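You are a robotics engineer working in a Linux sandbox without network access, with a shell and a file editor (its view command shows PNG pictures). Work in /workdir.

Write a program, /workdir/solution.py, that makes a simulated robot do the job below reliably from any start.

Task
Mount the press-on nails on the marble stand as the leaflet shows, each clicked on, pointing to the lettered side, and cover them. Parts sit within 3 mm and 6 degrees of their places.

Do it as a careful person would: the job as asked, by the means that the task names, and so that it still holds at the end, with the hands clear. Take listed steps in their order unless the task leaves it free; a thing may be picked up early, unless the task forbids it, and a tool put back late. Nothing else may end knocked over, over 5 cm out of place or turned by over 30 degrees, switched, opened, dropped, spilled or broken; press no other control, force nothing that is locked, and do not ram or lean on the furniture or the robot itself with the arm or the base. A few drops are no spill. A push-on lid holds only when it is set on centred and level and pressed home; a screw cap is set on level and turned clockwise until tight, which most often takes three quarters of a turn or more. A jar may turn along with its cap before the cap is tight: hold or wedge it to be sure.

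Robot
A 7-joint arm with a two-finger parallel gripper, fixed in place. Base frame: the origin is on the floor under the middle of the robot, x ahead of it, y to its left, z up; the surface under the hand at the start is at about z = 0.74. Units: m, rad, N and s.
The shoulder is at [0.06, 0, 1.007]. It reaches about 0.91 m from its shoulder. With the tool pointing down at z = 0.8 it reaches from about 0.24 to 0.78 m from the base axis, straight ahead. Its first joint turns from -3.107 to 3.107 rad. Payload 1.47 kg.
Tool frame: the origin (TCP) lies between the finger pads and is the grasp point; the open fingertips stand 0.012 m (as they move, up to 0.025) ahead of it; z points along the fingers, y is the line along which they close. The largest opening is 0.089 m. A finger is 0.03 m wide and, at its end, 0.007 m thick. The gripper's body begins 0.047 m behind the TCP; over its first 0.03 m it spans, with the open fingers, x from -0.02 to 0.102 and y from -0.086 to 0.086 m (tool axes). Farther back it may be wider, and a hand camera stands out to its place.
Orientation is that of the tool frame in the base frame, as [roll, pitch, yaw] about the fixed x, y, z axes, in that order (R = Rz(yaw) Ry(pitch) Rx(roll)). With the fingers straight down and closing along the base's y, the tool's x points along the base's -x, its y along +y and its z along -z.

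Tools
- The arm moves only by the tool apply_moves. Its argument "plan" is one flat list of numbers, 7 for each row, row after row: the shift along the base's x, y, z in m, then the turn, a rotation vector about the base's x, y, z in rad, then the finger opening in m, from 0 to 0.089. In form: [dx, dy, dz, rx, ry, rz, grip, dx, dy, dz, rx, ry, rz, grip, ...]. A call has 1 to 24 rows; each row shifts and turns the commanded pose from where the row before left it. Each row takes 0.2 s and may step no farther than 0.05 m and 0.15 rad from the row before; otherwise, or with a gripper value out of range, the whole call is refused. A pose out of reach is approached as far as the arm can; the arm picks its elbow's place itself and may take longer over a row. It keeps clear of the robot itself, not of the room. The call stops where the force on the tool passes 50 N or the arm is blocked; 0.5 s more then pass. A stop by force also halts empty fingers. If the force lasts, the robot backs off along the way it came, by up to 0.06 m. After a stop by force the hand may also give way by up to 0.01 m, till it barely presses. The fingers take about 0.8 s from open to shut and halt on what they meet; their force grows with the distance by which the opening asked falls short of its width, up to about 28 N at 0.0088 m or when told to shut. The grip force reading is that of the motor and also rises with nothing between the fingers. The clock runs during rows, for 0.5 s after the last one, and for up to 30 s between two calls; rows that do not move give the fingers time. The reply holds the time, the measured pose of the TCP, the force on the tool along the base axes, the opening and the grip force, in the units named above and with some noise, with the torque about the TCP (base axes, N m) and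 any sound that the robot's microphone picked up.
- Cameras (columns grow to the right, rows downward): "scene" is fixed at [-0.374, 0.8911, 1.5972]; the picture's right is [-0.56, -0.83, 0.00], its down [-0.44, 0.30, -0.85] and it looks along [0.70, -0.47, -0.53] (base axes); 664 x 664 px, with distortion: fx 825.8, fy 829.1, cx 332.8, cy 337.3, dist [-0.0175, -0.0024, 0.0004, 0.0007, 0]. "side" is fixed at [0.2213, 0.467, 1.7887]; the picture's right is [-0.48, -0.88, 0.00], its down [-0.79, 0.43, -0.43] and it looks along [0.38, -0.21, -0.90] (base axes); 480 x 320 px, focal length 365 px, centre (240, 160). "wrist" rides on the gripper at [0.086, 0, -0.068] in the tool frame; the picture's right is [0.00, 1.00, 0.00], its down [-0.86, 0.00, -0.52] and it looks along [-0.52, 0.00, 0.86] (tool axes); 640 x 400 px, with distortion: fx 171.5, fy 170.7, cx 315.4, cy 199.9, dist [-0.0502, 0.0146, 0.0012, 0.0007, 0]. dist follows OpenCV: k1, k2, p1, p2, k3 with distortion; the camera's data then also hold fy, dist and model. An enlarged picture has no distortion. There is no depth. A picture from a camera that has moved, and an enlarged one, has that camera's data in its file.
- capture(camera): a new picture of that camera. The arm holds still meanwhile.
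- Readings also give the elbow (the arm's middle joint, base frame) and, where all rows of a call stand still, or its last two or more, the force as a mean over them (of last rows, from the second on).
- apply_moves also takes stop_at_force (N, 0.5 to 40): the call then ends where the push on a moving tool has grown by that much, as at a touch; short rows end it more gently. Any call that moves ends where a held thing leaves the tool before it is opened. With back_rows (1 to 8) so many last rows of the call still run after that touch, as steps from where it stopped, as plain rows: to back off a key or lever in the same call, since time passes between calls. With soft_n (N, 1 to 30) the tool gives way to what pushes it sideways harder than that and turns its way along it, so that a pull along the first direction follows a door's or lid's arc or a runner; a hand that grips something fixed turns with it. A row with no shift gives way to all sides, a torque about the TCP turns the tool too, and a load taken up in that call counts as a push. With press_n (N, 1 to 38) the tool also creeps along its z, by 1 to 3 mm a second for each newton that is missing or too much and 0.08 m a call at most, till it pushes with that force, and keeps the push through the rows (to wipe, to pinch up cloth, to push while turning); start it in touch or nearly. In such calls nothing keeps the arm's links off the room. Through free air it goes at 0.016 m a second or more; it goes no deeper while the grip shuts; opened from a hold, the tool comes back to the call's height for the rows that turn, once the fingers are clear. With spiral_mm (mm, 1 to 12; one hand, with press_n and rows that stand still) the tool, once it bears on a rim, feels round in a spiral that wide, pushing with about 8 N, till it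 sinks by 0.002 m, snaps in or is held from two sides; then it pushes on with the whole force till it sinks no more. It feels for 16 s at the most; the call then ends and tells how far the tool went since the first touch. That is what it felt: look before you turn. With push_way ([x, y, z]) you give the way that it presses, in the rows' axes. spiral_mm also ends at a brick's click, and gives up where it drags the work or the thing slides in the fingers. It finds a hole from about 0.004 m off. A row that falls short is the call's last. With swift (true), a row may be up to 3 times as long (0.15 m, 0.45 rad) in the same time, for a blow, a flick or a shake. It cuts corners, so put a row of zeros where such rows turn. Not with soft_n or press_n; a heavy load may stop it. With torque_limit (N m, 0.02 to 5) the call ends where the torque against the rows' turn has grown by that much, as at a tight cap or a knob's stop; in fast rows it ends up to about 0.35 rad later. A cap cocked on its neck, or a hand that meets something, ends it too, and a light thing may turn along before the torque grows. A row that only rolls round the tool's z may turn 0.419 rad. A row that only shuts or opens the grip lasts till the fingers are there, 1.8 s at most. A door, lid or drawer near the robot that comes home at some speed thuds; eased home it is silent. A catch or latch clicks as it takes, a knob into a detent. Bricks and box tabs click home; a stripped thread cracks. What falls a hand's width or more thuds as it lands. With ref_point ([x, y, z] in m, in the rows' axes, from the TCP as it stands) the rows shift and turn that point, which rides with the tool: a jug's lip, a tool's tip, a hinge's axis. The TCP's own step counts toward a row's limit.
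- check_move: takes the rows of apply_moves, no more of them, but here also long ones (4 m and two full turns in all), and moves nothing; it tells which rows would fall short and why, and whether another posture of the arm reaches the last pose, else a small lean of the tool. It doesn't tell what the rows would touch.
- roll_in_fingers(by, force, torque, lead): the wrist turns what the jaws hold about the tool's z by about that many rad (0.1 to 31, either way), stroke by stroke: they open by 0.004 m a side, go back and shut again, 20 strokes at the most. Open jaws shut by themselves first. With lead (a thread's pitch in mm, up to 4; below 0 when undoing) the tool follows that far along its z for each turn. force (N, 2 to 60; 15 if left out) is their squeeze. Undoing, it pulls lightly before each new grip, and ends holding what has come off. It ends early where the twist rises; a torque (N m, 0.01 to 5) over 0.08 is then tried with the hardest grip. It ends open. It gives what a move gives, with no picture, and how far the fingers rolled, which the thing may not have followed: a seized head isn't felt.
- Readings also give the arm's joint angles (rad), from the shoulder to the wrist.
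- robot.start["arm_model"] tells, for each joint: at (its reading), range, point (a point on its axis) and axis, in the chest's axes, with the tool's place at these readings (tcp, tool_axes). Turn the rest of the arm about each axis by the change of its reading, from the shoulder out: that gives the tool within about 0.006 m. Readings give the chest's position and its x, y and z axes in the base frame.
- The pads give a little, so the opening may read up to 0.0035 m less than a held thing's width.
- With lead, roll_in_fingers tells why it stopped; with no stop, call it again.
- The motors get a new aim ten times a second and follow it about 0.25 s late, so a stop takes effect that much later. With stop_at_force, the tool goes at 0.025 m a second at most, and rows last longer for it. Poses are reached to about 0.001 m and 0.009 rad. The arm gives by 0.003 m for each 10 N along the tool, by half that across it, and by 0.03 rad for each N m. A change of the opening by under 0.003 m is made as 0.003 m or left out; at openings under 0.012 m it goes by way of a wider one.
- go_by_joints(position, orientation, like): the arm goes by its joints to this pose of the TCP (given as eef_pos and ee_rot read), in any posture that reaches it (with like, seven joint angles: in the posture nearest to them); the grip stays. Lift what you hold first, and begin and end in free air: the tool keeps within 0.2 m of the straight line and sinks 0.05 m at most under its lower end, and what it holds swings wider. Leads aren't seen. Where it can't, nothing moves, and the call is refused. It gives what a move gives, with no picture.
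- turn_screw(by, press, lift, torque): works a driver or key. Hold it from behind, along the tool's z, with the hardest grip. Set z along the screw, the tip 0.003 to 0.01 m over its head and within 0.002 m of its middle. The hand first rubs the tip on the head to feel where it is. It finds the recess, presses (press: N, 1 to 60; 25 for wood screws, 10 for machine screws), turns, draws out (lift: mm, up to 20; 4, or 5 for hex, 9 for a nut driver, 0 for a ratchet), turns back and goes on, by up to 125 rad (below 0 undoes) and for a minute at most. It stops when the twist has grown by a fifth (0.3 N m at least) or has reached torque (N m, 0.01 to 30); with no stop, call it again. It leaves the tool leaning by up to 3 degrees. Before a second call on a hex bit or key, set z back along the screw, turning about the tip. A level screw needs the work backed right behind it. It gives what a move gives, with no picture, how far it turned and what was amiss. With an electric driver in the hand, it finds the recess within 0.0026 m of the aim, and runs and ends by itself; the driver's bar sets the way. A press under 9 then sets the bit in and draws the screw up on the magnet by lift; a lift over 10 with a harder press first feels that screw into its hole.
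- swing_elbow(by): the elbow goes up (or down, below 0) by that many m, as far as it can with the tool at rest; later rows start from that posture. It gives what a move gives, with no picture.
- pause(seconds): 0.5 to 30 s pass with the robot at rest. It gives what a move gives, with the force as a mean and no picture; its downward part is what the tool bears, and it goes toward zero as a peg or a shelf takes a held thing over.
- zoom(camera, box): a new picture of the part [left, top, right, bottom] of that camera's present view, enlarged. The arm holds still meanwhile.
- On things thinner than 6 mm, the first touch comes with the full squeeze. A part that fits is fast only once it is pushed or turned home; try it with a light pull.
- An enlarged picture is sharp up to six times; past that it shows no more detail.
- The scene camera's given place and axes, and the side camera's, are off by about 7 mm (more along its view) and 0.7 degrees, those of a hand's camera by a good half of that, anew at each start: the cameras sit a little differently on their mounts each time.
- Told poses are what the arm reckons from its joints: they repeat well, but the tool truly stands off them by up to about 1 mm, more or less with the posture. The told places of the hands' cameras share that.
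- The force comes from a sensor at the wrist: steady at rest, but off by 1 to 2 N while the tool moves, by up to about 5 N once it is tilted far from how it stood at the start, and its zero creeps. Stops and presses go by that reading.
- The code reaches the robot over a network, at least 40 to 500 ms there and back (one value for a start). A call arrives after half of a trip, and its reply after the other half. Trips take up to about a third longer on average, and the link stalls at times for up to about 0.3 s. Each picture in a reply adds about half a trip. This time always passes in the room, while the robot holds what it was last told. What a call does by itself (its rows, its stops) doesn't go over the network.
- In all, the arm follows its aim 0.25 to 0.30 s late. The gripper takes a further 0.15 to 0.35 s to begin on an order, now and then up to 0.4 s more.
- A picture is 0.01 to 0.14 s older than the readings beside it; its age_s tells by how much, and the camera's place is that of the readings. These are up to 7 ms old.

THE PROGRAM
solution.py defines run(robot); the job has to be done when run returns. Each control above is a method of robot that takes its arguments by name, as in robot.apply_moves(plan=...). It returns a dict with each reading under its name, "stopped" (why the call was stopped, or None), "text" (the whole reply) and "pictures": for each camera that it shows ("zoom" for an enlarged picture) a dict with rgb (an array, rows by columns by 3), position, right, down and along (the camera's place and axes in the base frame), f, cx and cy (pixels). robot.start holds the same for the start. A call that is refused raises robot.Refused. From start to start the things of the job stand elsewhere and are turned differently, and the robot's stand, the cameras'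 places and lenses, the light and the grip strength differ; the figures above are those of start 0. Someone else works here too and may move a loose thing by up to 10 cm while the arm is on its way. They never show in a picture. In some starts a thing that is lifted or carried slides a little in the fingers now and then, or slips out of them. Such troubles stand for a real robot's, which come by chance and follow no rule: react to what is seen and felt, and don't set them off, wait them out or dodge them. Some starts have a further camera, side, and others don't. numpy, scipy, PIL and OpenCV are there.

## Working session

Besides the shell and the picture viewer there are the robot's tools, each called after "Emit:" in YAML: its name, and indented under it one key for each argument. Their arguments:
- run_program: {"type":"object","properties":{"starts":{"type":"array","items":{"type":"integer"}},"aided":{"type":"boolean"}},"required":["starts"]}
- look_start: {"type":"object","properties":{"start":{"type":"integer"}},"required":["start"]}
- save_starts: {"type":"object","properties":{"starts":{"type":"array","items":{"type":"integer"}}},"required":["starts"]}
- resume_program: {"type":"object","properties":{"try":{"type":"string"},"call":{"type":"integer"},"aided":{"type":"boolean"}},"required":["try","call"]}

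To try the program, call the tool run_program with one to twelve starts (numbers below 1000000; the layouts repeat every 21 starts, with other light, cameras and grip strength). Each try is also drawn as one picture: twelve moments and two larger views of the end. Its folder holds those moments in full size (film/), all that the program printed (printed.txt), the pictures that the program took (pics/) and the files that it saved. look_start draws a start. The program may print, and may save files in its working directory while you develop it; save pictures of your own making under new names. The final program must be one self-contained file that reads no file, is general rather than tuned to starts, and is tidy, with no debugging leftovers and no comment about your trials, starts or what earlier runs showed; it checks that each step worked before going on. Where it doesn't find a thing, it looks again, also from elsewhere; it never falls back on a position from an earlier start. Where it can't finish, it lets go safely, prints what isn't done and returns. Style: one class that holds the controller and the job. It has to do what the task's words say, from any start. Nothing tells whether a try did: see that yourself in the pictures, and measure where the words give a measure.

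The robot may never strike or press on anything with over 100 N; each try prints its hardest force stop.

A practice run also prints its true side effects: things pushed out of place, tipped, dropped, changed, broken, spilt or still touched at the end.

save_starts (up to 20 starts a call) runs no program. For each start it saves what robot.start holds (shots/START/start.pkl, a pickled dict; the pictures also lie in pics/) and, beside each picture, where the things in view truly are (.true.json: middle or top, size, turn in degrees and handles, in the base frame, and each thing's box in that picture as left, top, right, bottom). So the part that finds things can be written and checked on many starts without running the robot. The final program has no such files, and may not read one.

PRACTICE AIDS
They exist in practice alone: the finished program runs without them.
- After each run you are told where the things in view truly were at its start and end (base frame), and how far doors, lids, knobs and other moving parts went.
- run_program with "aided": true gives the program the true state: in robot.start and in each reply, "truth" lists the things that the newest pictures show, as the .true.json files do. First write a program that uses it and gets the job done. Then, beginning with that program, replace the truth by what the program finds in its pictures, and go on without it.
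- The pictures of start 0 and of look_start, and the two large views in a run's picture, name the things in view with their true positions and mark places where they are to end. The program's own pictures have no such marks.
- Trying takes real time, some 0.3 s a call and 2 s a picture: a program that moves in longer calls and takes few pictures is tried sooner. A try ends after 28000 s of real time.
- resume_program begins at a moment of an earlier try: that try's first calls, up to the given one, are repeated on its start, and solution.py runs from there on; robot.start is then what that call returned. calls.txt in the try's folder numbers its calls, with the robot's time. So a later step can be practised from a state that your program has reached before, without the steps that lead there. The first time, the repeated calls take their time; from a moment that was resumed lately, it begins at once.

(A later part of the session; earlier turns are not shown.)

```bash
cd /workdir && ls && cat build.sh && wc -l src/* && cat src/a_head.py src/b_motion.py
```

```text
_m.py
_s.py
build.sh
crop.py
data.py
dbg.py
devlib.py
dump.py
e.py
e0.py
f1.py
f2.py
f3.py
lg.sh
m.png
mk.sh
mont.py
off.py
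pics
res.pkl
runs
shots
solution.py
src
src_v0
st.pkl
start0
t1.py
t10.py
t2.py
t3.py
t4.py
t5.py
t6.py
t7.py
t8.py
t9.py
u1.py
u2.py
u3.py
u4.py
x1.npy
x2.npy
#!/bin/sh
cd /workdir; cat src/a_head.py > _s.py; echo >> _s.py
cat src/b_motion.py src/c_camera.py src/d_vision.py src/e_survey.py src/f_grasp.py src/g_find.py src/h_job.py >> _s.py
if [ "$1" = dev ]; then cat _s.py src/dev_log.py $2 > solution.py; else cp _s.py solution.py; fi
python3 -c "import solution"; wc -l solution.py
  207 src/a_head.py
  295 src/b_motion.py
   94 src/c_camera.py
  240 src/d_vision.py
   44 src/dev_collect.py
   80 src/dev_log.py
   81 src/e_survey.py
  140 src/f_grasp.py
  140 src/g_find.py
  291 src/h_job.py
   18 src/x_comp.py
 1630 total
"""Mounts five press-on nails on their marble stand and covers them.

Every part is located by fitting its known outline to enlarged pictures of the
hand camera.  Parts that lie tipped over or cannot be taken from straight above
are first stood up in front of the stand.  Units are m, rad and N; shapes are
written in mm.
"""
from collections import Counter
from dataclasses import dataclass
from itertools import product
from types import SimpleNamespace as Record

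import cv2
import numpy as np
from scipy.spatial.transform import Rotation

MM = 0.001
DEG = np.pi / 180
UP = np.array([0.0, 0.0, 1.0])

# Nails in the leaflet's order, thumb to little finger: length and width.
NAILS = {"red": (33, 15.8), "pink": (30, 13), "white": (32, 14), "purple": (30, 12.8), "blue": (26, 12)}
# Cross-sections of a shell: place along it, half width, arch (as shares) and ridge height.
SHELL = [(-.42, .22, .05, 15.8), (-.38, .36, .15, 15.7), (-.28, .495, .3, 16.2), (-.12, .5, .3, 16.6),
         (.04, .51, .31, 16.6), (.22, .45, .25, 16.3), (.38, .34, .14, 15.6), (.5, .2, .05, 14.9),
         (.58, .05, .01, 14.6)]
# Turned shapes as convex pieces of (radius, height).
SOCKET = [(5.85, 0), (6.25, .4), (6.25, 13.4)]
HOLDER = [[(9, 0), (9.85, .8), (9.85, 13.7), (6.1, 17.8)], [(6.1, 17.8), (6.1, 34)],
          [(8.1, 34), (8.85, 34.8), (8.85, 37.2), (8.1, 38)], [(3.25, 38), (3.25, 45), (2.25, 46)]]
KNOB = [(8, 66), (8, 84)]
MARBLE = (250, 80, 0, 20)
PLATE = (220, 48, 20, 27)
BOARD = (280, 90, 0, 8)
COVER = (228, 56, 0, 66)
LEAFLET = (420, 297, 63 * DEG)
# Roll and pitch, in degrees, at which things come to rest.
RESTS = {"holder": [(0, 0), (92, 0)], "cover": [(0, 0)]}
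NAIL_RESTS = [(0, 0), (90, 0), (-90, 0), (132, 0), (-132, 0), (165, 0), (-165, 0), (0, -70), (0, 48)]
HOLE_PITCH = 44 * MM
SEATS = dict(zip(NAILS, range(-2, 3)), cover=0)
PEGS = [(55 * i, -12) for i in range(-2, 3)]
# Heights on the stand, in mm: of the foot of a seated thing, and of the rim on which it stops when it is set off centre.
FITS = {"holder": (20, 27), "cover": (20, 27), **dict.fromkeys(NAILS, (58, 66))}
SKIN = 1.5 * MM
WIDE_OPEN = 0.089
# Room between each open pad and a part, with its cost, and the leans that the hand can take just above a top.
ROOMS = ((6 * MM, 0.0), (3.5 * MM, 0.5), (2 * MM, 1.3))
LEANS = np.arange(-62, 39, 4) * DEG
# Colours as log(red / green) and log(blue / green), with the table top as the white balance's reference.
TABLE_TINT = np.array([0.91, 1.0, 0.935])
COLOURS = {"table": [(-.09, -.07), (-.09, .02)], "mat": [(-.25, .36), (-.14, .22), (-.05, .1)],
           "wood": [(.09, -.21), (.2, -.36)], "cloth": [(.14, .25)], "white": [(.035, -.03)],
           "holder": [(.03, -.47), (.22, -.58), (.35, -.9)], "red": [(.95, 0), (.7, -.2)], "pink": [(.4, .12)],
           "purple": [(.42, .58)], "blue": [(-.5, .44), (-.41, .35)], "dark": []}
# How things show in a picture: colour, thinnest stripe (mm), least and most area (square mm), height (mm).
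LOOKS = {"cover": ("holder", 2, 100, 700, 75), "holder": ("holder", 2, 50, 2500, 22),
         **{kind: (kind, 1.5, 14, 700, 12) for kind in ("red", "purple", "pink", "blue")},
         "white": ("white", 5, 50, 700, 10)}
MAP_STEP = 2 * MM
MAP_GRID = np.dstack(np.meshgrid(np.arange(0.1, 1.1, MAP_STEP), np.arange(-0.85, 0.85, MAP_STEP)))
CLASS = {name: index for index, name in enumerate(COLOURS)}


@dataclass(eq=False)
class Thing:
    """Something on the table: its origin is the middle of its foot, and a nail's x axis points to its tip."""
    kind: str
    name: str
    place: np.ndarray
    axes: np.ndarray
    share: float = 0.0
    seat: int = None
    clicked: bool = False
    place_in_hand: np.ndarray = None
    axes_in_hand: np.ndarray = None


class Setback(Exception):
    """A step did not work and has to be tried afresh."""


def turn(vector):
    return Rotation.from_rotvec(vector).as_matrix()


def rotvec(matrix):
    return Rotation.from_matrix(matrix).as_rotvec()


def unit(vector):
    return vector / (np.linalg.norm(vector, axis=-1, keepdims=True) + 1e-12)


def heading(vector):
    return np.arctan2(vector[1], vector[0])


def wrap(angle):
    return (angle + np.pi) % (2 * np.pi) - np.pi


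def level(yaw):
    return np.array([np.cos(yaw), np.sin(yaw), 0.0])


def hand_axes(yaw, lean=0.0):
    """Fingers down, camera looking towards yaw; a positive lean lowers the camera's side."""
    return turn(yaw * UP) @ turn([0, -lean, 0]) @ np.diag([-1.0, 1.0, -1.0])


def fingertip(opening):
    """How far the fingertips stand ahead of the TCP."""
    return np.sqrt(0.055 ** 2 - ((opening - 0.017) / 2) ** 2) - 0.0299


def turned(profile, sides=40):
    angles = np.arange(sides) * 2 * np.pi / sides
    return np.array([[r * np.cos(a), r * np.sin(a), z] for r, z in profile for a in angles]) * MM


def cuboid(length, width, bottom, top):
    return np.array([[x * length, y * width, z] for x in (-.5, .5) for y in (-.5, .5) for z in (bottom, top)]) * MM


def shell(length, width):
    points = []
    for along, half, arch, ridge in SHELL:
        points += [[along * length, c * half * width, ridge - arch * width * c * c]
                   for c in (-1, -.75, -.4, 0, .4, .75, 1)]
        points += [[along * length, c * half * width, ridge - arch * width - .7] for c in (-.95, .95)]
    return np.array(points) * MM


def sheet(length, height, slope):
    return cuboid(length, 1, 0, height) @ turn([np.pi / 2 - slope, 0, 0])


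def colour_table():
    """The nearest colour for each pair of log ratios, in steps of 0.01 from -1.28 on."""
    grid = np.moveaxis(np.mgrid[-128:128, -128:128], 0, -1) / 100
    owners, tints = zip(*[(CLASS[name], tint) for name in COLOURS for tint in COLOURS[name]])
    return np.array(owners, np.uint8)[np.linalg.norm(grid[:, :, None] - tints, axis=-1).argmin(-1)]


def disc(diameter):
    return cv2.getStructuringElement(cv2.MORPH_ELLIPSE, (int(diameter) // 2 * 2 + 1,) * 2)


def paint(mask, pixels, value=1):
    """Fills the convex hull of some pixels."""
    hull = cv2.convexHull(np.clip(pixels, -30000, 30000).astype(np.float32))
    return cv2.fillConvexPoly(mask, np.round(hull * 16).astype(np.int32), value, shift=4)


def pose(kind, place, axes):
    return Thing(kind, f"{kind} nail" if kind in NAILS else kind, np.array(place, float), np.array(axes, float))


def tilt(thing):
    return np.arccos(np.clip(thing.axes[2, 2], -1, 1))


def corners(thing, pieces=None):
    """The points of each convex piece of a thing, in the base frame."""
    return [piece @ thing.axes.T + thing.place for piece in pieces or SHAPES[thing.kind]]


def middle(thing):
    return thing.place + thing.axes[:, 2] * {"holder": 22, "cover": 75}.get(thing.kind, 10) * MM


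NEAREST_COLOUR = colour_table()
SHAPES = {colour: [shell(*size), turned(SOCKET)] for colour, size in NAILS.items()}
SHAPES.update(holder=[turned(piece) for piece in HOLDER], stand=[cuboid(*PLATE)], board=[cuboid(*BOARD)],
              cover=[turned(KNOB, 8)], case=[cuboid(*COVER)], marble=[cuboid(*MARBLE)],
              leaflet=[sheet(*LEAFLET)])


class NailDisplay:
    """The arm's controller and the job."""

    def __init__(self, robot):
        self.robot = robot
        start = robot.start
        model, chest = start["arm_model"], np.array(start["chest position"])
        self.arm = Record(at=np.array(model["at"]), points=np.array(model["point"]) + chest,
                          axes=unit(np.array(model["axis"])), tcp=np.array(model["tcp"]) + chest,
                          tool=Rotation.from_matrix(np.transpose(model["tool_axes"])).as_matrix(),
                          low=np.array(model["range"])[:, 0], high=np.array(model["range"])[:, 1])
        self.shoulder = self.arm.points[0]
        self.grip = min(start["width"], WIDE_OPEN)
        self.held = None
        self.snapped = False
        self.task, self.failures = None, Counter()
        self.chance = np.random.default_rng(0)
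        self.read(start)
        self.lens = start["pictures"]["wrist"]
        self.mount_place = self.axes.T @ (self.lens["position"] - self.tcp)
        self.mount_axes = self.axes.T @ self.camera_axes(self.lens)
        self.mount_error = np.zeros(6)
        self.balance = self.dim = self.table_top = None
        self.table, self.haze = 0.74, 0
        self.calibrated = self.stand_moved = False
        self.stand = self.cover = self.leaflet = self.last_seen = None
        self.parts, self.boards, self.clutter = [], [], []

    # ---- Kinematics and clearance

    def forward(self, joints):
        """Tool pose, joint points and joint axes for rows of joint angles."""
        arm = self.arm
        axes, shift = np.tile(np.eye(3), (len(joints), 1, 1)), np.zeros((len(joints), 3))
        points, directions = [], []
        for i in range(7):
            points.append(axes @ arm.points[i] + shift)
            directions.append(axes @ arm.axes[i])
            axes = axes @ turn(np.outer(joints[:, i] - arm.at[i], arm.axes[i]))
            shift = points[-1] - axes @ arm.points[i]
        return axes @ arm.tcp + shift, axes @ arm.tool, np.stack(points, 1), np.stack(directions, 1)

    def inverse(self, tcp, axes, seeds, rounds=30):
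        """Joint angles near the seeds for tool poses, and by how much they miss."""
        joints = np.array(seeds, float)
        low, high = self.arm.low + 0.1, self.arm.high - 0.1
        low[3], low[6], high[6] = 0.6, -9, 9
        for _ in range(rounds):
            at, now, points, directions = self.forward(joints)
            miss = np.c_[tcp - at, 0.25 * rotvec(axes @ now.transpose(0, 2, 1))]
            jacobian = np.concatenate([np.cross(directions, at[:, None] - points), 0.25 * directions], 2)
            normal = jacobian.transpose(0, 2, 1) @ jacobian + 3e-4 * np.eye(6)
            step = (jacobian @ np.linalg.solve(normal, miss[..., None]))[..., 0]
            joints = np.clip(joints + step / np.maximum(1, np.abs(step).max(1, keepdims=True) / 0.35), low, high)
        return joints, np.linalg.norm(miss, axis=1)

    def postures(self, tcp, axes):
        """The best posture for each tool pose and its cost, which is infinite where there is none."""
        swings = (-1.3, -0.7, 0, 0.7, 1.3)
        count = len(swings) + 1
        seeds = np.array([row for p in tcp for row in [self.joints] + [
            [heading(p - self.shoulder) + 1.2 * k, -0.1 - 0.5 * abs(k), -0.9 * k, 1.9, -0.5 * k, 1.4, 0]
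            for k in swings]])
        tcp, axes = np.repeat(tcp, count, 0), np.repeat(axes, count, 0)
        rest = self.forward(seeds)[1].transpose(0, 2, 1) @ axes
        seeds[:, 6] += np.arctan2(rest[:, 1, 0] - rest[:, 0, 1], rest[:, 0, 0] + rest[:, 1, 1])
        joints, miss = self.inverse(tcp, axes, seeds)
        joints[:, 6] = wrap(joints[:, 6])
        elbow = self.forward(joints)[2][:, 3, 2]
        margin = np.minimum(joints - self.arm.low, self.arm.high - joints).min(1)
        gap = self.arm_clearance(joints, self.solids())
        cost = (0.15 * np.abs(joints - self.joints).sum(1) + 10 * np.maximum(0, 0.45 - margin)
                + 3 * np.maximum(0, 1.0 - joints[:, 3]) + 3 * np.maximum(0, 0.5 - np.abs(joints[:, 5]))
                + 6 * np.maximum(0, self.shoulder[2] + 0.17 - elbow) + 60 * np.maximum(0, 0.03 - gap))
        cost[(miss > 1 * MM) | (margin < 0.2) | (gap < 5 * MM)] = np.inf
        best = cost.reshape(-1, count).argmin(1) + np.arange(0, len(cost), count)
        return joints[best], cost[best]

    @staticmethod
    def solid(thing, length, width, bottom, top, rounding=0, offset=(0, 0)):
        """A box with rounded upright edges that rides with a thing."""
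        centre = thing.place + thing.axes @ np.array([*offset, (bottom + top) / 2]) * MM
        return Record(axes=thing.axes, centre=centre, rounding=rounding * MM,
                      half=np.array([length, width, top - bottom]) * MM / 2)

    def scenery(self):
        """The tall things that have no part in the job."""
        if self.leaflet is None:
            return []
        sloping = pose("leaflet", self.leaflet.place, self.leaflet.axes @ turn([LEAFLET[2] - np.pi / 2, 0, 0]))
        return self.clutter + [self.solid(sloping, LEAFLET[0] + 6, 170, -60, LEAFLET[1] + 3, offset=(0, 83))]

    def floors(self):
        """What parts may rest on, with the tops set low, since fingertips work close above them."""
        boxes = [(pose("table", self.table * UP, np.eye(3)), (5000, 5000, 0, self.haze))]
        boxes += [(board, BOARD) for board in self.boards]
        boxes += [(self.stand, box) for box in (MARBLE, PLATE) if self.stand]
        return [self.solid(thing, *box[:2], -500, box[3] - SKIN / MM) for thing, box in boxes]

    def obstacles(self, without=None):
        """What the hand must not brush."""
        found = self.scenery()
        nails = [part.place for part in self.parts if part.kind in NAILS and part.seat is None]
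        if nails and self.boards:
            board = min(self.boards, key=lambda board: np.linalg.norm(nails - board.place, axis=1).min())
            found += [self.solid(board, 6.5, 6.5, 0, 15, 3.2, peg) for peg in PEGS]
        for thing in self.things():
            if thing is without or thing is self.held:
                continue
            if thing.kind == "cover":
                found += [self.solid(thing, *COVER), self.solid(thing, 16, 16, 66, 84, 8)]
            elif thing.kind == "holder":
                found += [self.solid(thing, 20, 20, 0, 38, 10), self.solid(thing, 7, 7, 38, 46, 3.5)]
            else:
                length, width = NAILS[thing.kind]
                found += [self.solid(thing, 13, 13, 0, 14, 6.5),
                          self.solid(thing, length, width, 11, 17, 5, (0.08 * length, 0))]
        return found

    def solids(self, without=None):
        return self.floors() + self.obstacles(without)

    def things(self):
        return self.parts + [self.cover] * bool(self.cover)

    def floor(self, points):
        """The height of what lies under points."""
        height = np.full(points.shape[:-1], self.table)
        for solid in self.floors()[1:]:
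            over = (np.abs((points - solid.centre) @ solid.axes) < solid.half - MM)[..., :2].all(-1)
            height[over] = np.maximum(height[over], solid.centre[2] + solid.half[2] + SKIN)
        return height

    @staticmethod
    def distance(points, solids):
        """Signed distance from each point to the nearest solid."""
        nearest = np.full(points.shape[:-1], 1.0)
        flat = points.reshape(-1, 3)
        middle = flat.mean(0)
        spread = np.linalg.norm(flat - middle, axis=1).max()
        for solid in solids:
            if np.linalg.norm(solid.centre - middle) > spread + np.linalg.norm(solid.half) + 0.12:
                continue
            x, y, z = np.moveaxis(np.abs((points - solid.centre) @ solid.axes) - solid.half, -1, 0)
            x, y = x + solid.rounding, y + solid.rounding
            side = np.hypot(np.maximum(x, 0), np.maximum(y, 0)) + np.minimum(np.maximum(x, y), 0) - solid.rounding
            nearest = np.minimum(nearest, np.hypot(np.maximum(side, 0), np.maximum(z, 0))
                                 + np.minimum(np.maximum(side, z), 0))
        return nearest

    @staticmethod
    def hand_balls(opening):
        """Balls (x, y, z, radius in the tool frame) that cover the fingers, the body and the camera."""
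        half, tip = opening / 2 / MM, fingertip(opening) / MM
        balls = []
        for side in (-1, 1):
            balls += [(x, side * (half + y), tip, 0) for x in np.linspace(-15, 15, 9) for y in (0, 3.5, 7)]
            balls += [(x, side * (half + 3.5), tip - z, 3.5) for x in (-12, 12) for z in range(5, 40, 6)]
            balls += [(x, side * (half + 9), tip - z, 4.5) for x in (-4, 4) for z in (12, 20, 28)]
            balls += [(0, side * (half + y), tip - z, r) for y, z, r in ((7, 42, 13), (23, 54, 13), (38, 65, 13))]
        balls += [(0, y, z, r) for y in (-26, 0, 26) for z, r in ((-68, 30), (-95, 34), (-125, 39))]
        balls += [(-41, y, z, 17) for y in (-9, 9) for z in (-89, -107)]
        balls += [(91, 0, -78, 23), (68, 0, -96, 13), (48, 0, -110, 13), (0, 0, -170, 58)]
        return np.array(balls) * MM

    def hand_clearance(self, tcp, axes, opening, solids, load=None):
        """The least gap round the hand, and round the points that it carries, for each tool pose."""
        balls = self.hand_balls(opening)
        if load is not None:
            balls = np.vstack([balls, np.c_[load, np.zeros(len(load))]])
        points = balls[:, :3] @ axes.transpose(0, 2, 1) + tcp[:, None]
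        return (self.distance(points, solids) - balls[:, 3]).min(1)

    def arm_clearance(self, joints, solids):
        """The least gap round the forearm and the wrist for each posture."""
        tcp, axes, points, _ = self.forward(joints)
        balls = [points[:, 3] + (points[:, 4] - points[:, 3]) * share for share in np.linspace(0, 1, 7)]
        balls += [tcp - axes[:, :, 2] * back for back in (0.21, 0.25)]
        return (self.distance(np.stack(balls, 1), solids) - 0.062).min(1)

    def load(self):
        """Points on the held thing, in the tool frame."""
        thing = self.held
        if thing is None:
            return None
        if thing.kind == "cover":
            points = np.array([[x, y, z] for x in np.linspace(-114, 114, 20) for y in (-28, 28) for z in (0, 66)]) * MM
        else:
            points = np.vstack(SHAPES[thing.kind])[::3]
        return points @ thing.axes_in_hand.T + thing.place_in_hand

    # ---- Motion

    def read(self, reply):
        self.tcp = np.array(reply["eef_pos"], float)
        self.axes = Rotation.from_euler("xyz", reply["ee_rot"]).as_matrix()
        self.joints = np.array(reply["joint angles"], float)
        self.width = reply["width"]
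        self.force = np.array(reply["ft_force"], float)
        self.stopped = reply["stopped"]
        self.snapped |= any(sound in str(reply.get("heard")) for sound in ("snap", "click"))
        thing = self.held
        if thing is not None:
            thing.axes, thing.place = self.axes @ thing.axes_in_hand, self.tcp + self.axes @ thing.place_in_hand
            if self.width < 5 * MM:
                raise self.lose(thing, "slipped out of the fingers")

    def settle(self):
        self.read(self.robot.pause(seconds=0.5))

    def rows(self, shift, twist=(0, 0, 0), count=1, **options):
        """Shifts and turns the commanded pose in equal rows; tells whether they all ran."""
        row = [float(value) for value in (*np.divide(shift, count), *np.divide(twist, count), self.grip)]
        for done in range(0, count, 24):
            self.read(self.robot.apply_moves(plan=row * min(24, count - done), **options))
            if self.stopped:
                return False
        return True

    def move(self, tcp, axes=None, step=0.02, **options):
        """Goes in a straight line; tells whether it got there without a stop."""
        shift = tcp - self.tcp
        twist = np.zeros(3) if axes is None else rotvec(axes @ self.axes.T)
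        count = int(np.ceil(max(np.linalg.norm(shift) / step, np.linalg.norm(twist) / 0.1, 1)))
        return self.rows(shift, twist, count, **options)

        self.grip = float(np.clip(opening, 0, WIDE_OPEN))
        self.rows((0, 0, 0))

    def reach(self, tcp, axes=None):
        """Goes a short way in free air and takes out what the joints' friction leaves over."""
        for _ in range(3):
            if not self.move(tcp, axes, stop_at_force=6) and np.linalg.norm(tcp - self.tcp) > 3 * MM:
                raise Setback("the hand met something on its way")
            self.settle()
            if np.linalg.norm(tcp - self.tcp) < 0.35 * MM:
                break

    def rise(self, height):
        self.move(self.tcp + height * UP, step=0.012)

    def stand_clear(self, opening):
        """Rises as far as the fingers need to move freely, and sets them."""
        spots = self.tcp + np.arange(0, 0.2, 0.01)[:, None] * UP
        axes, solids = np.array([self.axes] * len(spots)), self.solids()
        gap = np.min([self.hand_clearance(spots, axes, span, solids) for span in np.linspace(self.width, opening, 4)], 0)
        self.move(spots[np.minimum(gap, 0.012).argmax()], step=0.012)
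        self.set_grip(opening)

    def feel_down(self, depth, force=2.5, step=MM):
        """Goes straight down till the hand meets something; tells whether it did."""
        goal, met = self.tcp[2] - depth, None
        while self.tcp[2] > goal + 0.3 * MM:
            if self.move(np.r_[self.tcp[:2], goal], step=step, stop_at_force=force):
                self.settle()
                return False
            self.settle()
            if met is not None and met - self.tcp[2] < 0.6 * MM:
                break
            met = self.tcp[2]
        return True

    def route(self, tcp, axes, joints, height, inward):
        """Postures that lead to a pose: up to a height, across (bowed towards the base) and down."""
        start, end = self.tcp.copy(), np.array(tcp)
        start[2], end[2] = max(start[2], height), max(end[2], height)
        change = np.abs(joints - self.joints)
        hops = int(np.ceil(max(change[:6].max() / 0.5, change[6] / 1.5, np.linalg.norm(end - start) / 0.15,
                               3 if inward else 1)))
        share = np.linspace(0, 1, hops + 1)[:, None]
        seeds = self.joints + share * (joints - self.joints)
        seeds[:, 6] = np.clip(seeds[:, 6], self.arm.low[6] + 0.3, self.arm.high[6] - 0.3)
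        places = start + share * (end - start)
        places[:, :2] -= inward * np.sin(np.pi * share) * unit(places[:, :2] - self.shoulder[:2])
        radial = places[:, :2] - self.shoulder[:2]
        places[1:-1, :2] += (unit(radial) * np.maximum(0, 0.27 - np.linalg.norm(radial, axis=1))[:, None])[1:-1]
        path = self.inverse(places, self.forward(seeds)[1], seeds, 15)[0]
        return np.vstack([self.joints, path, joints])

    def route_clearance(self, path, solids):
        """The least gap along a route, less what its two ends lack of a comfortable one."""
        fine = np.vstack([np.linspace(a, b, 7) for a, b in zip(path, path[1:])])
        tcp, axes = self.forward(fine)[:2]
        gap = np.minimum(self.hand_clearance(tcp, axes, self.grip if self.held is None else self.width, solids,
                                             self.load()), self.arm_clearance(fine, solids))
        wanted = np.full(len(gap), 0.018)
        wanted[:7], wanted[-7:] = min(0.018, gap[0] - 2 * MM), min(0.018, gap[-1] - 2 * MM)
        if np.any(path[1:-1, 6] > self.arm.high[6] - 0.04) or np.any(path[1:-1, 6] < self.arm.low[6] + 0.04):
            return -1.0
        return (gap - wanted).min()

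    def travel(self, tcp, axes, joints=None):
        """Goes to a pose in free air by the lowest clear route."""
        if joints is None:
            found, cost = self.postures(tcp[None], axes[None])
            if not np.isfinite(cost[0]):
                raise Setback("a pose is out of reach")
            joints = found[0]
        solids = self.solids()
        lowest = min(self.tcp[2], tcp[2])
        routes = (self.route(tcp, axes, joints, lowest + rise, inward)
                  for rise in (0, 0.02, 0.04, 0.06, 0.09, 0.13, 0.18, 0.25) for inward in (0, 0.1))
        path = next((path for path in routes if self.route_clearance(path, solids) >= 0), None)
        if path is None:
            raise Setback("no clear route was found")
        places, turns = self.forward(path)[:2]
        places[-1], turns[-1] = tcp, axes
        for i in range(1, len(path)):
            if i < len(path) - 1 and min(np.abs(path[i] - ends).max() for ends in (self.joints, joints)) < 0.03:
                continue
            self.hop(places[i], turns[i], path[i])

    def hop(self, tcp, axes, joints):
        try:
            self.read(self.robot.go_by_joints(
                position=tcp.tolist(), orientation=Rotation.from_matrix(axes).as_euler("xyz").tolist(),
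                like=np.clip(joints, self.arm.low, self.arm.high).tolist()))
        except self.robot.Refused:
            self.move(tcp, axes)
        if self.stopped or np.linalg.norm(tcp - self.tcp) > 0.015:
            raise Setback("the arm was held up on its way")
```

```bash
cd /workdir && cat src/g_find.py src/h_job.py
```

```text
    # ---- Finding the things

    def over_stand(self, along, height, yaw=0.0):
        """Brings the TCP to a height over the plate, with the camera on the lettered side."""
        stand = self.stand
        self.travel(stand.place + stand.axes @ (along, 0, PLATE[3] * MM + height),
                    hand_axes(heading(stand.axes[:, 1]) + yaw))
        self.settle()

    def calibrate(self):
        """Feels the height of the plate, then learns from pictures of it how the camera sits on its mount."""
        self.stand_clear(0)
        self.over_stand(HOLE_PITCH / 2, 0.11)
        self.reach(self.tcp - 0.072 * UP)
        if not self.feel_down(0.026):
            raise Setback("the stand was not felt")
        self.table = self.stand.place[2] = self.tcp[2] - fingertip(0) - PLATE[3] * MM
        self.stand_clear(WIDE_OPEN)
        views = []
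        for along, height, yaw in ((0, 100, 0), (0, 100, -80), (0, 100, -40), (0, 100, 40), (0, 100, 80), (70, 100, 0),
                                   (-70, 100, 0), (0, 200, 0)):
            self.over_stand(along * MM, height * MM, yaw * DEG)
            views.append(self.picture(self.stand.place + PLATE[3] * MM * UP, 0.09))
        if self.fit(self.stand, views, (4, 4, 0, 0, 0, 2), (20, 14, 10, 7, 5, 4, 4), calibrate=True) < 0.6:
            raise Setback("the stand was not seen clearly")
        self.calibrated = True
        return views

    def survey(self):
        """Maps the whole table; returns the pictures."""
        self.haze = 90
        self.stand_clear(WIDE_OPEN)
        views = list(self.tiles())
        if self.balance is None:
            self.set_balance(views)
        self.map_table(views)
        self.map_stand(views)
        if self.calibrated:
            return views
        closer = self.calibrate()
        self.map_table(views)
        return views + closer[-1:]

    def missing(self):
        wanted = Counter(holder=len(NAILS), **dict.fromkeys(SEATS, 1))
        return wanted - Counter(thing.kind for thing in self.things())

    def lose(self, thing, reason):
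        """Forgets where a thing is, so that it is looked for; returns the setback."""
        self.held = None
        self.last_seen = np.r_[thing.place[:2], self.table]
        if thing is self.cover:
            self.cover = None
        else:
            self.parts.remove(thing)
        return Setback(f"the {thing.name} {reason}")

    def search(self):
        """Looks for what is missing: round the place where it was last seen, or else all over the table."""
        near, self.last_seen = self.last_seen, None
        if near is None:
            views = self.survey()
        else:
            self.haze = 50 if self.cover else 90
            self.stand_clear(WIDE_OPEN)
            self.face(near, 0.3, (15, 30, 45))
            views = [self.picture(near, 0.14)]
        if self.cover is None:
            self.examine(views, ["cover"], lambda seen: np.linalg.norm(seen.place - self.stand.place))
        if self.cover:
            self.haze = 50
            self.examine(views, ["holder"], lambda seen: (seen.area < 200, -heading(seen.place)))
            self.examine(views, list(NAILS), lambda seen: (seen.kind == "white", -seen.area))
        if near is None and self.missing():
            raise Setback("not found: " + ", ".join(self.missing()))

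    def examine(self, views, kinds, order):
        """Inspects the sightings of some kinds in turn, till none of these kinds is missing."""
        visited = []
        for seen in sorted((seen for view in views for seen in self.sightings(view) if seen.kind in kinds), key=order):
            wanted = [kind for kind in kinds if kind in self.missing()]
            settled = visited + [middle(thing) for thing in self.things() if thing.kind in kinds and thing.seat is None]
            if not wanted or seen.kind not in wanted + ["white"] or any(
                    np.linalg.norm(np.cross(place - seen.eye, seen.ray)) < 0.012 for place in settled):
                continue
            visited.append(seen.place)
            try:
                self.inspect(wanted, seen.place)
            except Setback:
                self.stand_clear(WIDE_OPEN)

    def inspect(self, kinds, near):
        """Looks closely at a point, from several sides if need be, and takes note of the thing that is there."""
        yaws = np.arange(0, 360, 20) * DEG
        for _ in range(3):
            self.face(near, 0.17, (30, 45, 58), yaws)
            yaws = yaws[np.abs(wrap(yaws - heading(-self.axes[:, 0]))) > 45 * DEG]
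            views, found = [], []
            for reach in (0.045, 0.035):
                if views:
                    self.sidestep()
                views.append(self.picture(near, reach))
                misses = [(np.linalg.norm(np.cross(near - seen.eye, seen.ray)), seen)
                          for seen in self.sightings(views[-1]) if seen.kind in kinds or seen.kind == "white" and kinds[0] in NAILS]
                if misses and min(miss for miss, _ in misses) < 0.03:
                    found.append(min(misses, key=lambda pair: pair[0])[1])
                    across = [np.eye(3) - np.outer(seen.ray, seen.ray) for seen in found]
                    near = near + np.linalg.solve(sum(across) + 0.01 * np.eye(3),
                                                  sum(part @ (seen.eye - near) for part, seen in zip(across, found)))
                if not found:
                    return
            guesses = [self.recognise(kind, near, views, self.known()) for kind in kinds
                       if any(seen.kind in (kind, "white") for seen in found)]
            thing = max(guesses, key=lambda guess: guess.share)
            if thing.share > 0.55 and self.note(thing, views):
                return

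    def note(self, thing, views):
        """Rests a thing that was found on what bears it and adds it to those known; tells whether it is sound."""
        centre = middle(thing)
        upright = tilt(thing) < 7 * DEG
        if upright:
            thing.axes = turn(heading(thing.axes[:, 0]) * UP)
            thing.place += centre - middle(thing)
        points = np.vstack(corners(thing, SHAPES["case"] if thing.kind == "cover" else None))
        gap = (points[:, 2] - self.floor(points)).min()
        if abs(gap) < 3 * MM:
            thing.place[2] -= gap
            self.fit(thing, views, (2, 2, 0, 0, 0, 3), (8, 5, 4))
        if thing.kind == "cover":
            if self.face_cover(thing, [self.picture(thing.place + 0.035 * UP, 0.1)]) < 0.45:
                return False
            self.cover = thing
        else:
            self.parts.append(thing)
        for seat in self.free_seats(thing.kind):
            if upright and np.linalg.norm(thing.place - self.goal(thing.kind, seat).place) < 3 * MM:
                thing.seat = seat
        return True

    # ---- Handling

    def hold(self, thing):
        self.held = thing
        thing.axes_in_hand, thing.place_in_hand = self.axes.T @ thing.axes, self.axes.T @ (thing.place - self.tcp)

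    def hand_pose(self, place, axes):
        """The tool pose at which the held thing has this pose."""
        tool = axes @ self.held.axes_in_hand.T
        return place - tool @ self.held.place_in_hand, tool

    def pick(self, thing, grasp):
        """Checks from just above that a thing is still there, comes down round it and grips it."""
        if grasp is None:
            raise self.lose(thing, "offers no grasp")
        self.stand_clear(grasp.opening)
        above = grasp.tcp + (np.ptp(np.vstack(corners(thing))[:, 2]) + 0.015) * UP
        self.travel(above, grasp.axes, self.inverse(above[None], grasp.axes[None], grasp.joints[None])[0][0])
        self.settle()
        now = self.look_again(thing)
        twist = now.axes @ thing.axes.T
        if now.share < 0.45 or np.linalg.norm(middle(now) - middle(thing)) > 4 * MM or abs(rotvec(twist)[2]) > 12 * DEG:
            raise self.lose(thing, "is no longer where it was")
        tcp, axes = now.place + twist @ (grasp.tcp - thing.place), twist @ grasp.axes
        thing.place, thing.axes = now.place, now.axes
        self.come_down(thing, tcp, axes)
        self.set_grip(0)
        if self.width < 5 * MM or grasp.put is None and abs(self.width - grasp.width) > 3.5 * MM:
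            self.set_grip(grasp.opening)
            raise self.lose(thing, "was not gripped well")
        thing.place = thing.place + axes[:, 1] * ((self.tcp - tcp) @ axes[:, 1])
        if thing.kind == "holder" and grasp.put is None:
            thing.axes = self.axes @ hand_axes(np.pi / 2).T
        self.hold(thing)

    def look_again(self, thing):
        """Where one close picture shows a thing whose height and attitude are known."""
        return self.recognise(thing.kind, middle(thing), [self.picture(middle(thing), 0.032)], [], thing.axes)

    def come_down(self, thing, tcp, axes):
        """Lowers the open fingers round a thing.  Close over a floor, they feel for it and take their height from it."""
        gap = self.hand_clearance(tcp[None], axes[None], self.grip, self.floors())[0] - SKIN
        try:
            self.reach(np.r_[tcp[:2], self.tcp[2] - 8 * MM], axes)
            self.reach(tcp + 5 * MM * UP, axes)
        except Setback:
            raise self.lose(thing, "was in the way of the fingers") from None
        if self.feel_down(self.tcp[2] - tcp[2] + (gap + 3 * MM) * (gap < 2.5 * MM)):
            if self.tcp[2] > tcp[2] + 2 * MM:
                raise self.lose(thing, "was in the way of the fingers")
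            thing.place[2] += self.tcp[2] + gap - tcp[2]
            tcp[2] = self.tcp[2] + gap
        if self.tcp[2] < tcp[2] - 0.4 * MM:
            self.reach(tcp, axes)

    def release(self, room):
        """Opens the fingers by some room on each side and lifts them off the thing."""
        thing, self.held = self.held, None
        self.set_grip(self.width + 2 * room)
        self.rise(np.ptp(np.vstack(corners(thing))[:, 2]) + 0.012)
        self.settle()

    def set_aside(self, lean):
        """Sets the held thing down on a free part of the table, with the hand at a lean."""
        thing, load = self.held, self.load()
        others = self.solids()[1:]
        spots = np.array([(x, y, self.table + 5 * MM) for x in np.arange(0.3, 0.52, 0.03) for y in np.arange(-0.3, 0.5, 0.04)])
        room = np.minimum(self.distance(spots, others), [self.on_table(spot) for spot in spots])
        cost = 40 * np.maximum(0, 0.09 - room) + np.linalg.norm(spots - (thing.place + self.stand.place) / 2, axis=1)
        choices = [(rank, yaw) for rank in cost.argsort()[:6] for yaw in np.arange(0, 360, 30) * DEG]
        axes = np.array([hand_axes(yaw, lean) for _, yaw in choices])
        points = load @ axes.transpose(0, 2, 1)
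        tcp = np.array([spots[rank] for rank, _ in choices]) - points.mean(1)
        tcp[:, 2] = self.table - points[..., 2].min(1)
        gap = self.hand_clearance(tcp, axes, self.width + 0.02, others, load)
        joints, effort = self.postures(tcp + 0.025 * UP, axes)
        total = effort + self.postures(tcp, axes)[1] + [4 * cost[rank] for rank, _ in choices] + 1000 * (gap < 0.012)
        best = total.argmin()
        if total[best] > 500:
            raise Setback("there was no room to set a thing down")
        self.travel(tcp[best] + 0.025 * UP, axes[best], joints[best])
        self.reach(tcp[best] + 0.01 * UP, axes[best])
        self.put_down(0.025)

    def put_down(self, depth):
        """Lowers the held thing till it touches, lets go and forgets its pose, which it may change as it settles."""
        thing = self.held
        self.feel_down(depth)
        self.release(0.01)
        self.lose(thing, "was put down")
        return thing

    # ---- Mounting

    def goal(self, kind, seat):
        stand = self.stand
        return pose(kind, stand.place + stand.axes @ (seat * HOLE_PITCH, 0, FITS[kind][0] * MM),
                    stand.axes @ turn(-np.pi / 2 * UP * (kind in NAILS)))

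    def free_seats(self, kind):
        taken = [thing.seat for thing in self.things() if thing.kind == kind]
        return [seat for seat in (range(2, -3, -1) if kind == "holder" else [SEATS[kind]]) if seat not in taken]

    def look_at_stand(self):
        stand = pose("stand", self.stand.place, self.stand.axes)
        view = self.picture(stand.place + PLATE[3] * MM * UP, 0.085)
        if self.fit(stand, [view], (3, 3, 0, 0, 0, 2), (14, 10, 7, 5, 4)) < 0.4:
            self.stand_moved = True
            raise Setback("the stand is no longer where it was")
        self.place_stand(stand)

    def look_in_hand(self):
        """Measures how the held thing sits in the fingers."""
        thing = self.held
        view = self.picture(middle(thing), 0.03)
        now = self.recognise(thing.kind, middle(thing), [view], [], thing.axes)
        now.share = self.fit(now, [view], (3, 1, 0, 0, 5, 5 * (thing.kind != "holder")), (8, 6, 5, 4), self.axes)
        if thing.kind == "cover":
            now.share = min(now.share, self.face_cover(now, [self.picture(now.place + 0.03 * UP, 0.09)]))
        if now.share < 0.4:
            raise Setback(f"the {thing.name} has turned in the fingers")
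        thing.place, thing.axes = now.place, now.axes
        self.hold(thing)
        return view

    def line_up(self, seat):
        """The pose that the held thing is to take, from pictures that show it together with its place."""
        kind = self.held.kind
        self.look_at_stand()
        view = self.look_in_hand()
        goal = self.goal(kind, seat)
        if kind in NAILS:
            holder = self.goal("holder", seat)
            if self.fit(holder, [view], (1, 1, 0, 0, 0, 0), (12, 8, 6, 4)) < 0.35:
                self.parts = [part for part in self.parts if (part.kind, part.seat) != ("holder", seat)]
                raise Setback("a holder has left its hole")
            goal.place[:2] = holder.place[:2]
        return goal

    def insert(self, seat):
        """Lowers the held thing into its seat.  Where it stops on the rim, that tells how deep it sits in the hand."""
        thing = self.held
        depth = (FITS[thing.kind][1] - FITS[thing.kind][0]) * MM
        goal = self.goal(thing.kind, seat)
        self.travel(*self.hand_pose(np.r_[goal.place[:2], self.table + 0.095], goal.axes))
        self.settle()
        goal = self.line_up(seat)
        self.reach(*self.hand_pose(goal.place + (depth + 6 * MM) * UP, goal.axes))
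        for offset in ((0, 0), (0, 0), (0, 1), (0, -1), (1, 0), (-1, 0), (0, 2), (0, -2)):
            goal = self.line_up(seat)
            aim = goal.place + self.stand.axes[:, :2] @ offset * MM
            self.reach(*self.hand_pose(aim + (depth + 2.5 * MM) * UP, goal.axes))
            self.snapped = False
            self.feel_down(depth + 7 * MM, force=7)
            height = thing.place[2] - goal.place[2]
            if height < depth / 2:
                return
            thing.place[2] += depth - height
            self.hold(thing)
            self.rise(6 * MM)
            self.settle()
        raise Setback(f"the {thing.name} does not go in")

    def press(self):
        """Pushes down harder and harder till a snap is heard; tells whether it was."""
        for force in (15, 23, 31, 38):
            if self.snapped:
                break
            self.settle()
            rest = self.force[2]
            self.rows(-(0.7 * force + 3) * MM * UP, count=24, stop_at_force=force)
            for _ in range(4):
                self.settle()
                if self.force[2] < rest + 2.5:
                    break
                self.rows(0.45 * MM * (self.force[2] - rest) * UP, count=2)
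        return self.snapped

    def confirm(self, thing):
        """Checks that a thing sits at its place."""
        goal = self.goal(thing.kind, thing.seat)
        now = self.look_again(pose(thing.kind, goal.place, thing.axes))
        if now.share < 0.45 or np.linalg.norm(now.place - goal.place) > 2.5 * MM:
            raise self.lose(thing, "does not sit at its place")
        thing.place, thing.axes = now.place, now.axes

    def mount(self, thing):
        """Brings a thing to its seat or, if it cannot be taken the right way, stands it up for the next time."""
        grasp = self.plan(thing)
        self.pick(thing, grasp)
        self.rise(0.025)
        if grasp.put is not None:
            self.failures[thing.kind] += 0.25
            self.set_aside(grasp.put)
            self.inspect_again(thing)
            return
        seat = self.free_seats(thing.kind)[0]
        self.insert(seat)
        thing.clicked = thing.kind in NAILS and self.press()
        thing.seat = seat
        self.release(4 * MM)
        self.confirm(thing)

    def inspect_again(self, thing):
        self.haze = 50
        self.stand_clear(WIDE_OPEN)
        self.inspect([thing.kind], middle(thing))

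    def push_home(self, nail):
        """Clicks a nail on with the shut fingertips."""
        self.stand_clear(0)
        self.over_stand(nail.seat * HOLE_PITCH, nail.place[2] - self.table + 0.01 + fingertip(0))
        self.look_at_stand()
        self.confirm(nail)
        self.reach(nail.place + (0.021 + fingertip(0)) * UP)
        self.snapped = False
        nail.clicked = self.feel_down(0.01) and (self.press() or True)
        self.rise(0.025)
        self.settle()
        self.confirm(nail)

    def askew(self, nail):
        return abs(wrap(heading(nail.axes[:, 0]) - heading(-self.stand.axes[:, 1]))) > 3.5 * DEG

    def straighten(self, nail):
        """Turns a mounted nail till it points to the lettered side."""
        self.failures[nail.kind] += 0.5
        self.pick(nail, self.choose(self.upright_grasps(nail), 0))
        self.look_in_hand()
        self.reach(*self.hand_pose(nail.place, self.goal(nail.kind, nail.seat).axes))
        self.release(4 * MM)
        self.confirm(nail)

    # ---- The job

    def undone(self):
        nails = {part.kind: part for part in self.parts if part.kind in NAILS and part.seat is not None}
        lacking = [f"{len(self.free_seats('holder'))} holders are not in their holes"] * bool(self.free_seats("holder"))
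        for kind in NAILS:
            if kind not in nails:
                lacking.append(f"the {kind} nail is not mounted")
            elif not nails[kind].clicked or self.askew(nails[kind]):
                lacking.append(f"the {kind} nail is not clicked on straight")
        return lacking + ["the cover is not on"] * bool(self.free_seats("cover"))

    def step(self):
        """Does the next thing in the leaflet's order: holders, nails, cover."""
        if self.missing() or self.stand_moved:
            self.task = "search"
            self.search()
            self.stand_moved = False
            return
        self.haze, self.last_seen = 0, None
        for nail in self.parts:
            if nail.kind in NAILS and nail.seat is not None and (not nail.clicked or self.askew(nail)):
                self.task = nail.kind
                (self.straighten if nail.clicked else self.push_home)(nail)
                return
        loose = [thing for thing in self.things() if thing.seat is None]
        thing = min(loose, key=lambda thing: (
            {"holder": 0, "cover": 2}.get(thing.kind, 1),
            (tilt(thing) > 7 * DEG) + np.linalg.norm(thing.place - self.shoulder)
            + 3 * int(self.failures[thing.kind]) * self.chance.random()))
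        self.task = thing.kind
        self.mount(thing)

    def let_go(self):
        """Sets down what the hand still holds."""
        for attempt in (lambda: (self.rise(0.03), self.set_aside(0.0)), lambda: self.put_down(0.15)):
            try:
                if self.held:
                    attempt()
            except Setback as setback:
                print(f"Setback: {setback}.")

    def work(self):
        while self.undone() and max(self.failures.values(), default=0) < 9:
            try:
                self.step()
            except (Setback, self.robot.Refused) as setback:
                print(f"Setback: {setback}.")
                self.failures[self.task] += 1
                self.let_go()
        self.haze = 150
        self.stand_clear(WIDE_OPEN)
        print("Not done: " + "; ".join(self.undone()) + "." if self.undone() else "The nails are mounted and covered.")


def run(robot):
    NailDisplay(robot).work()
```

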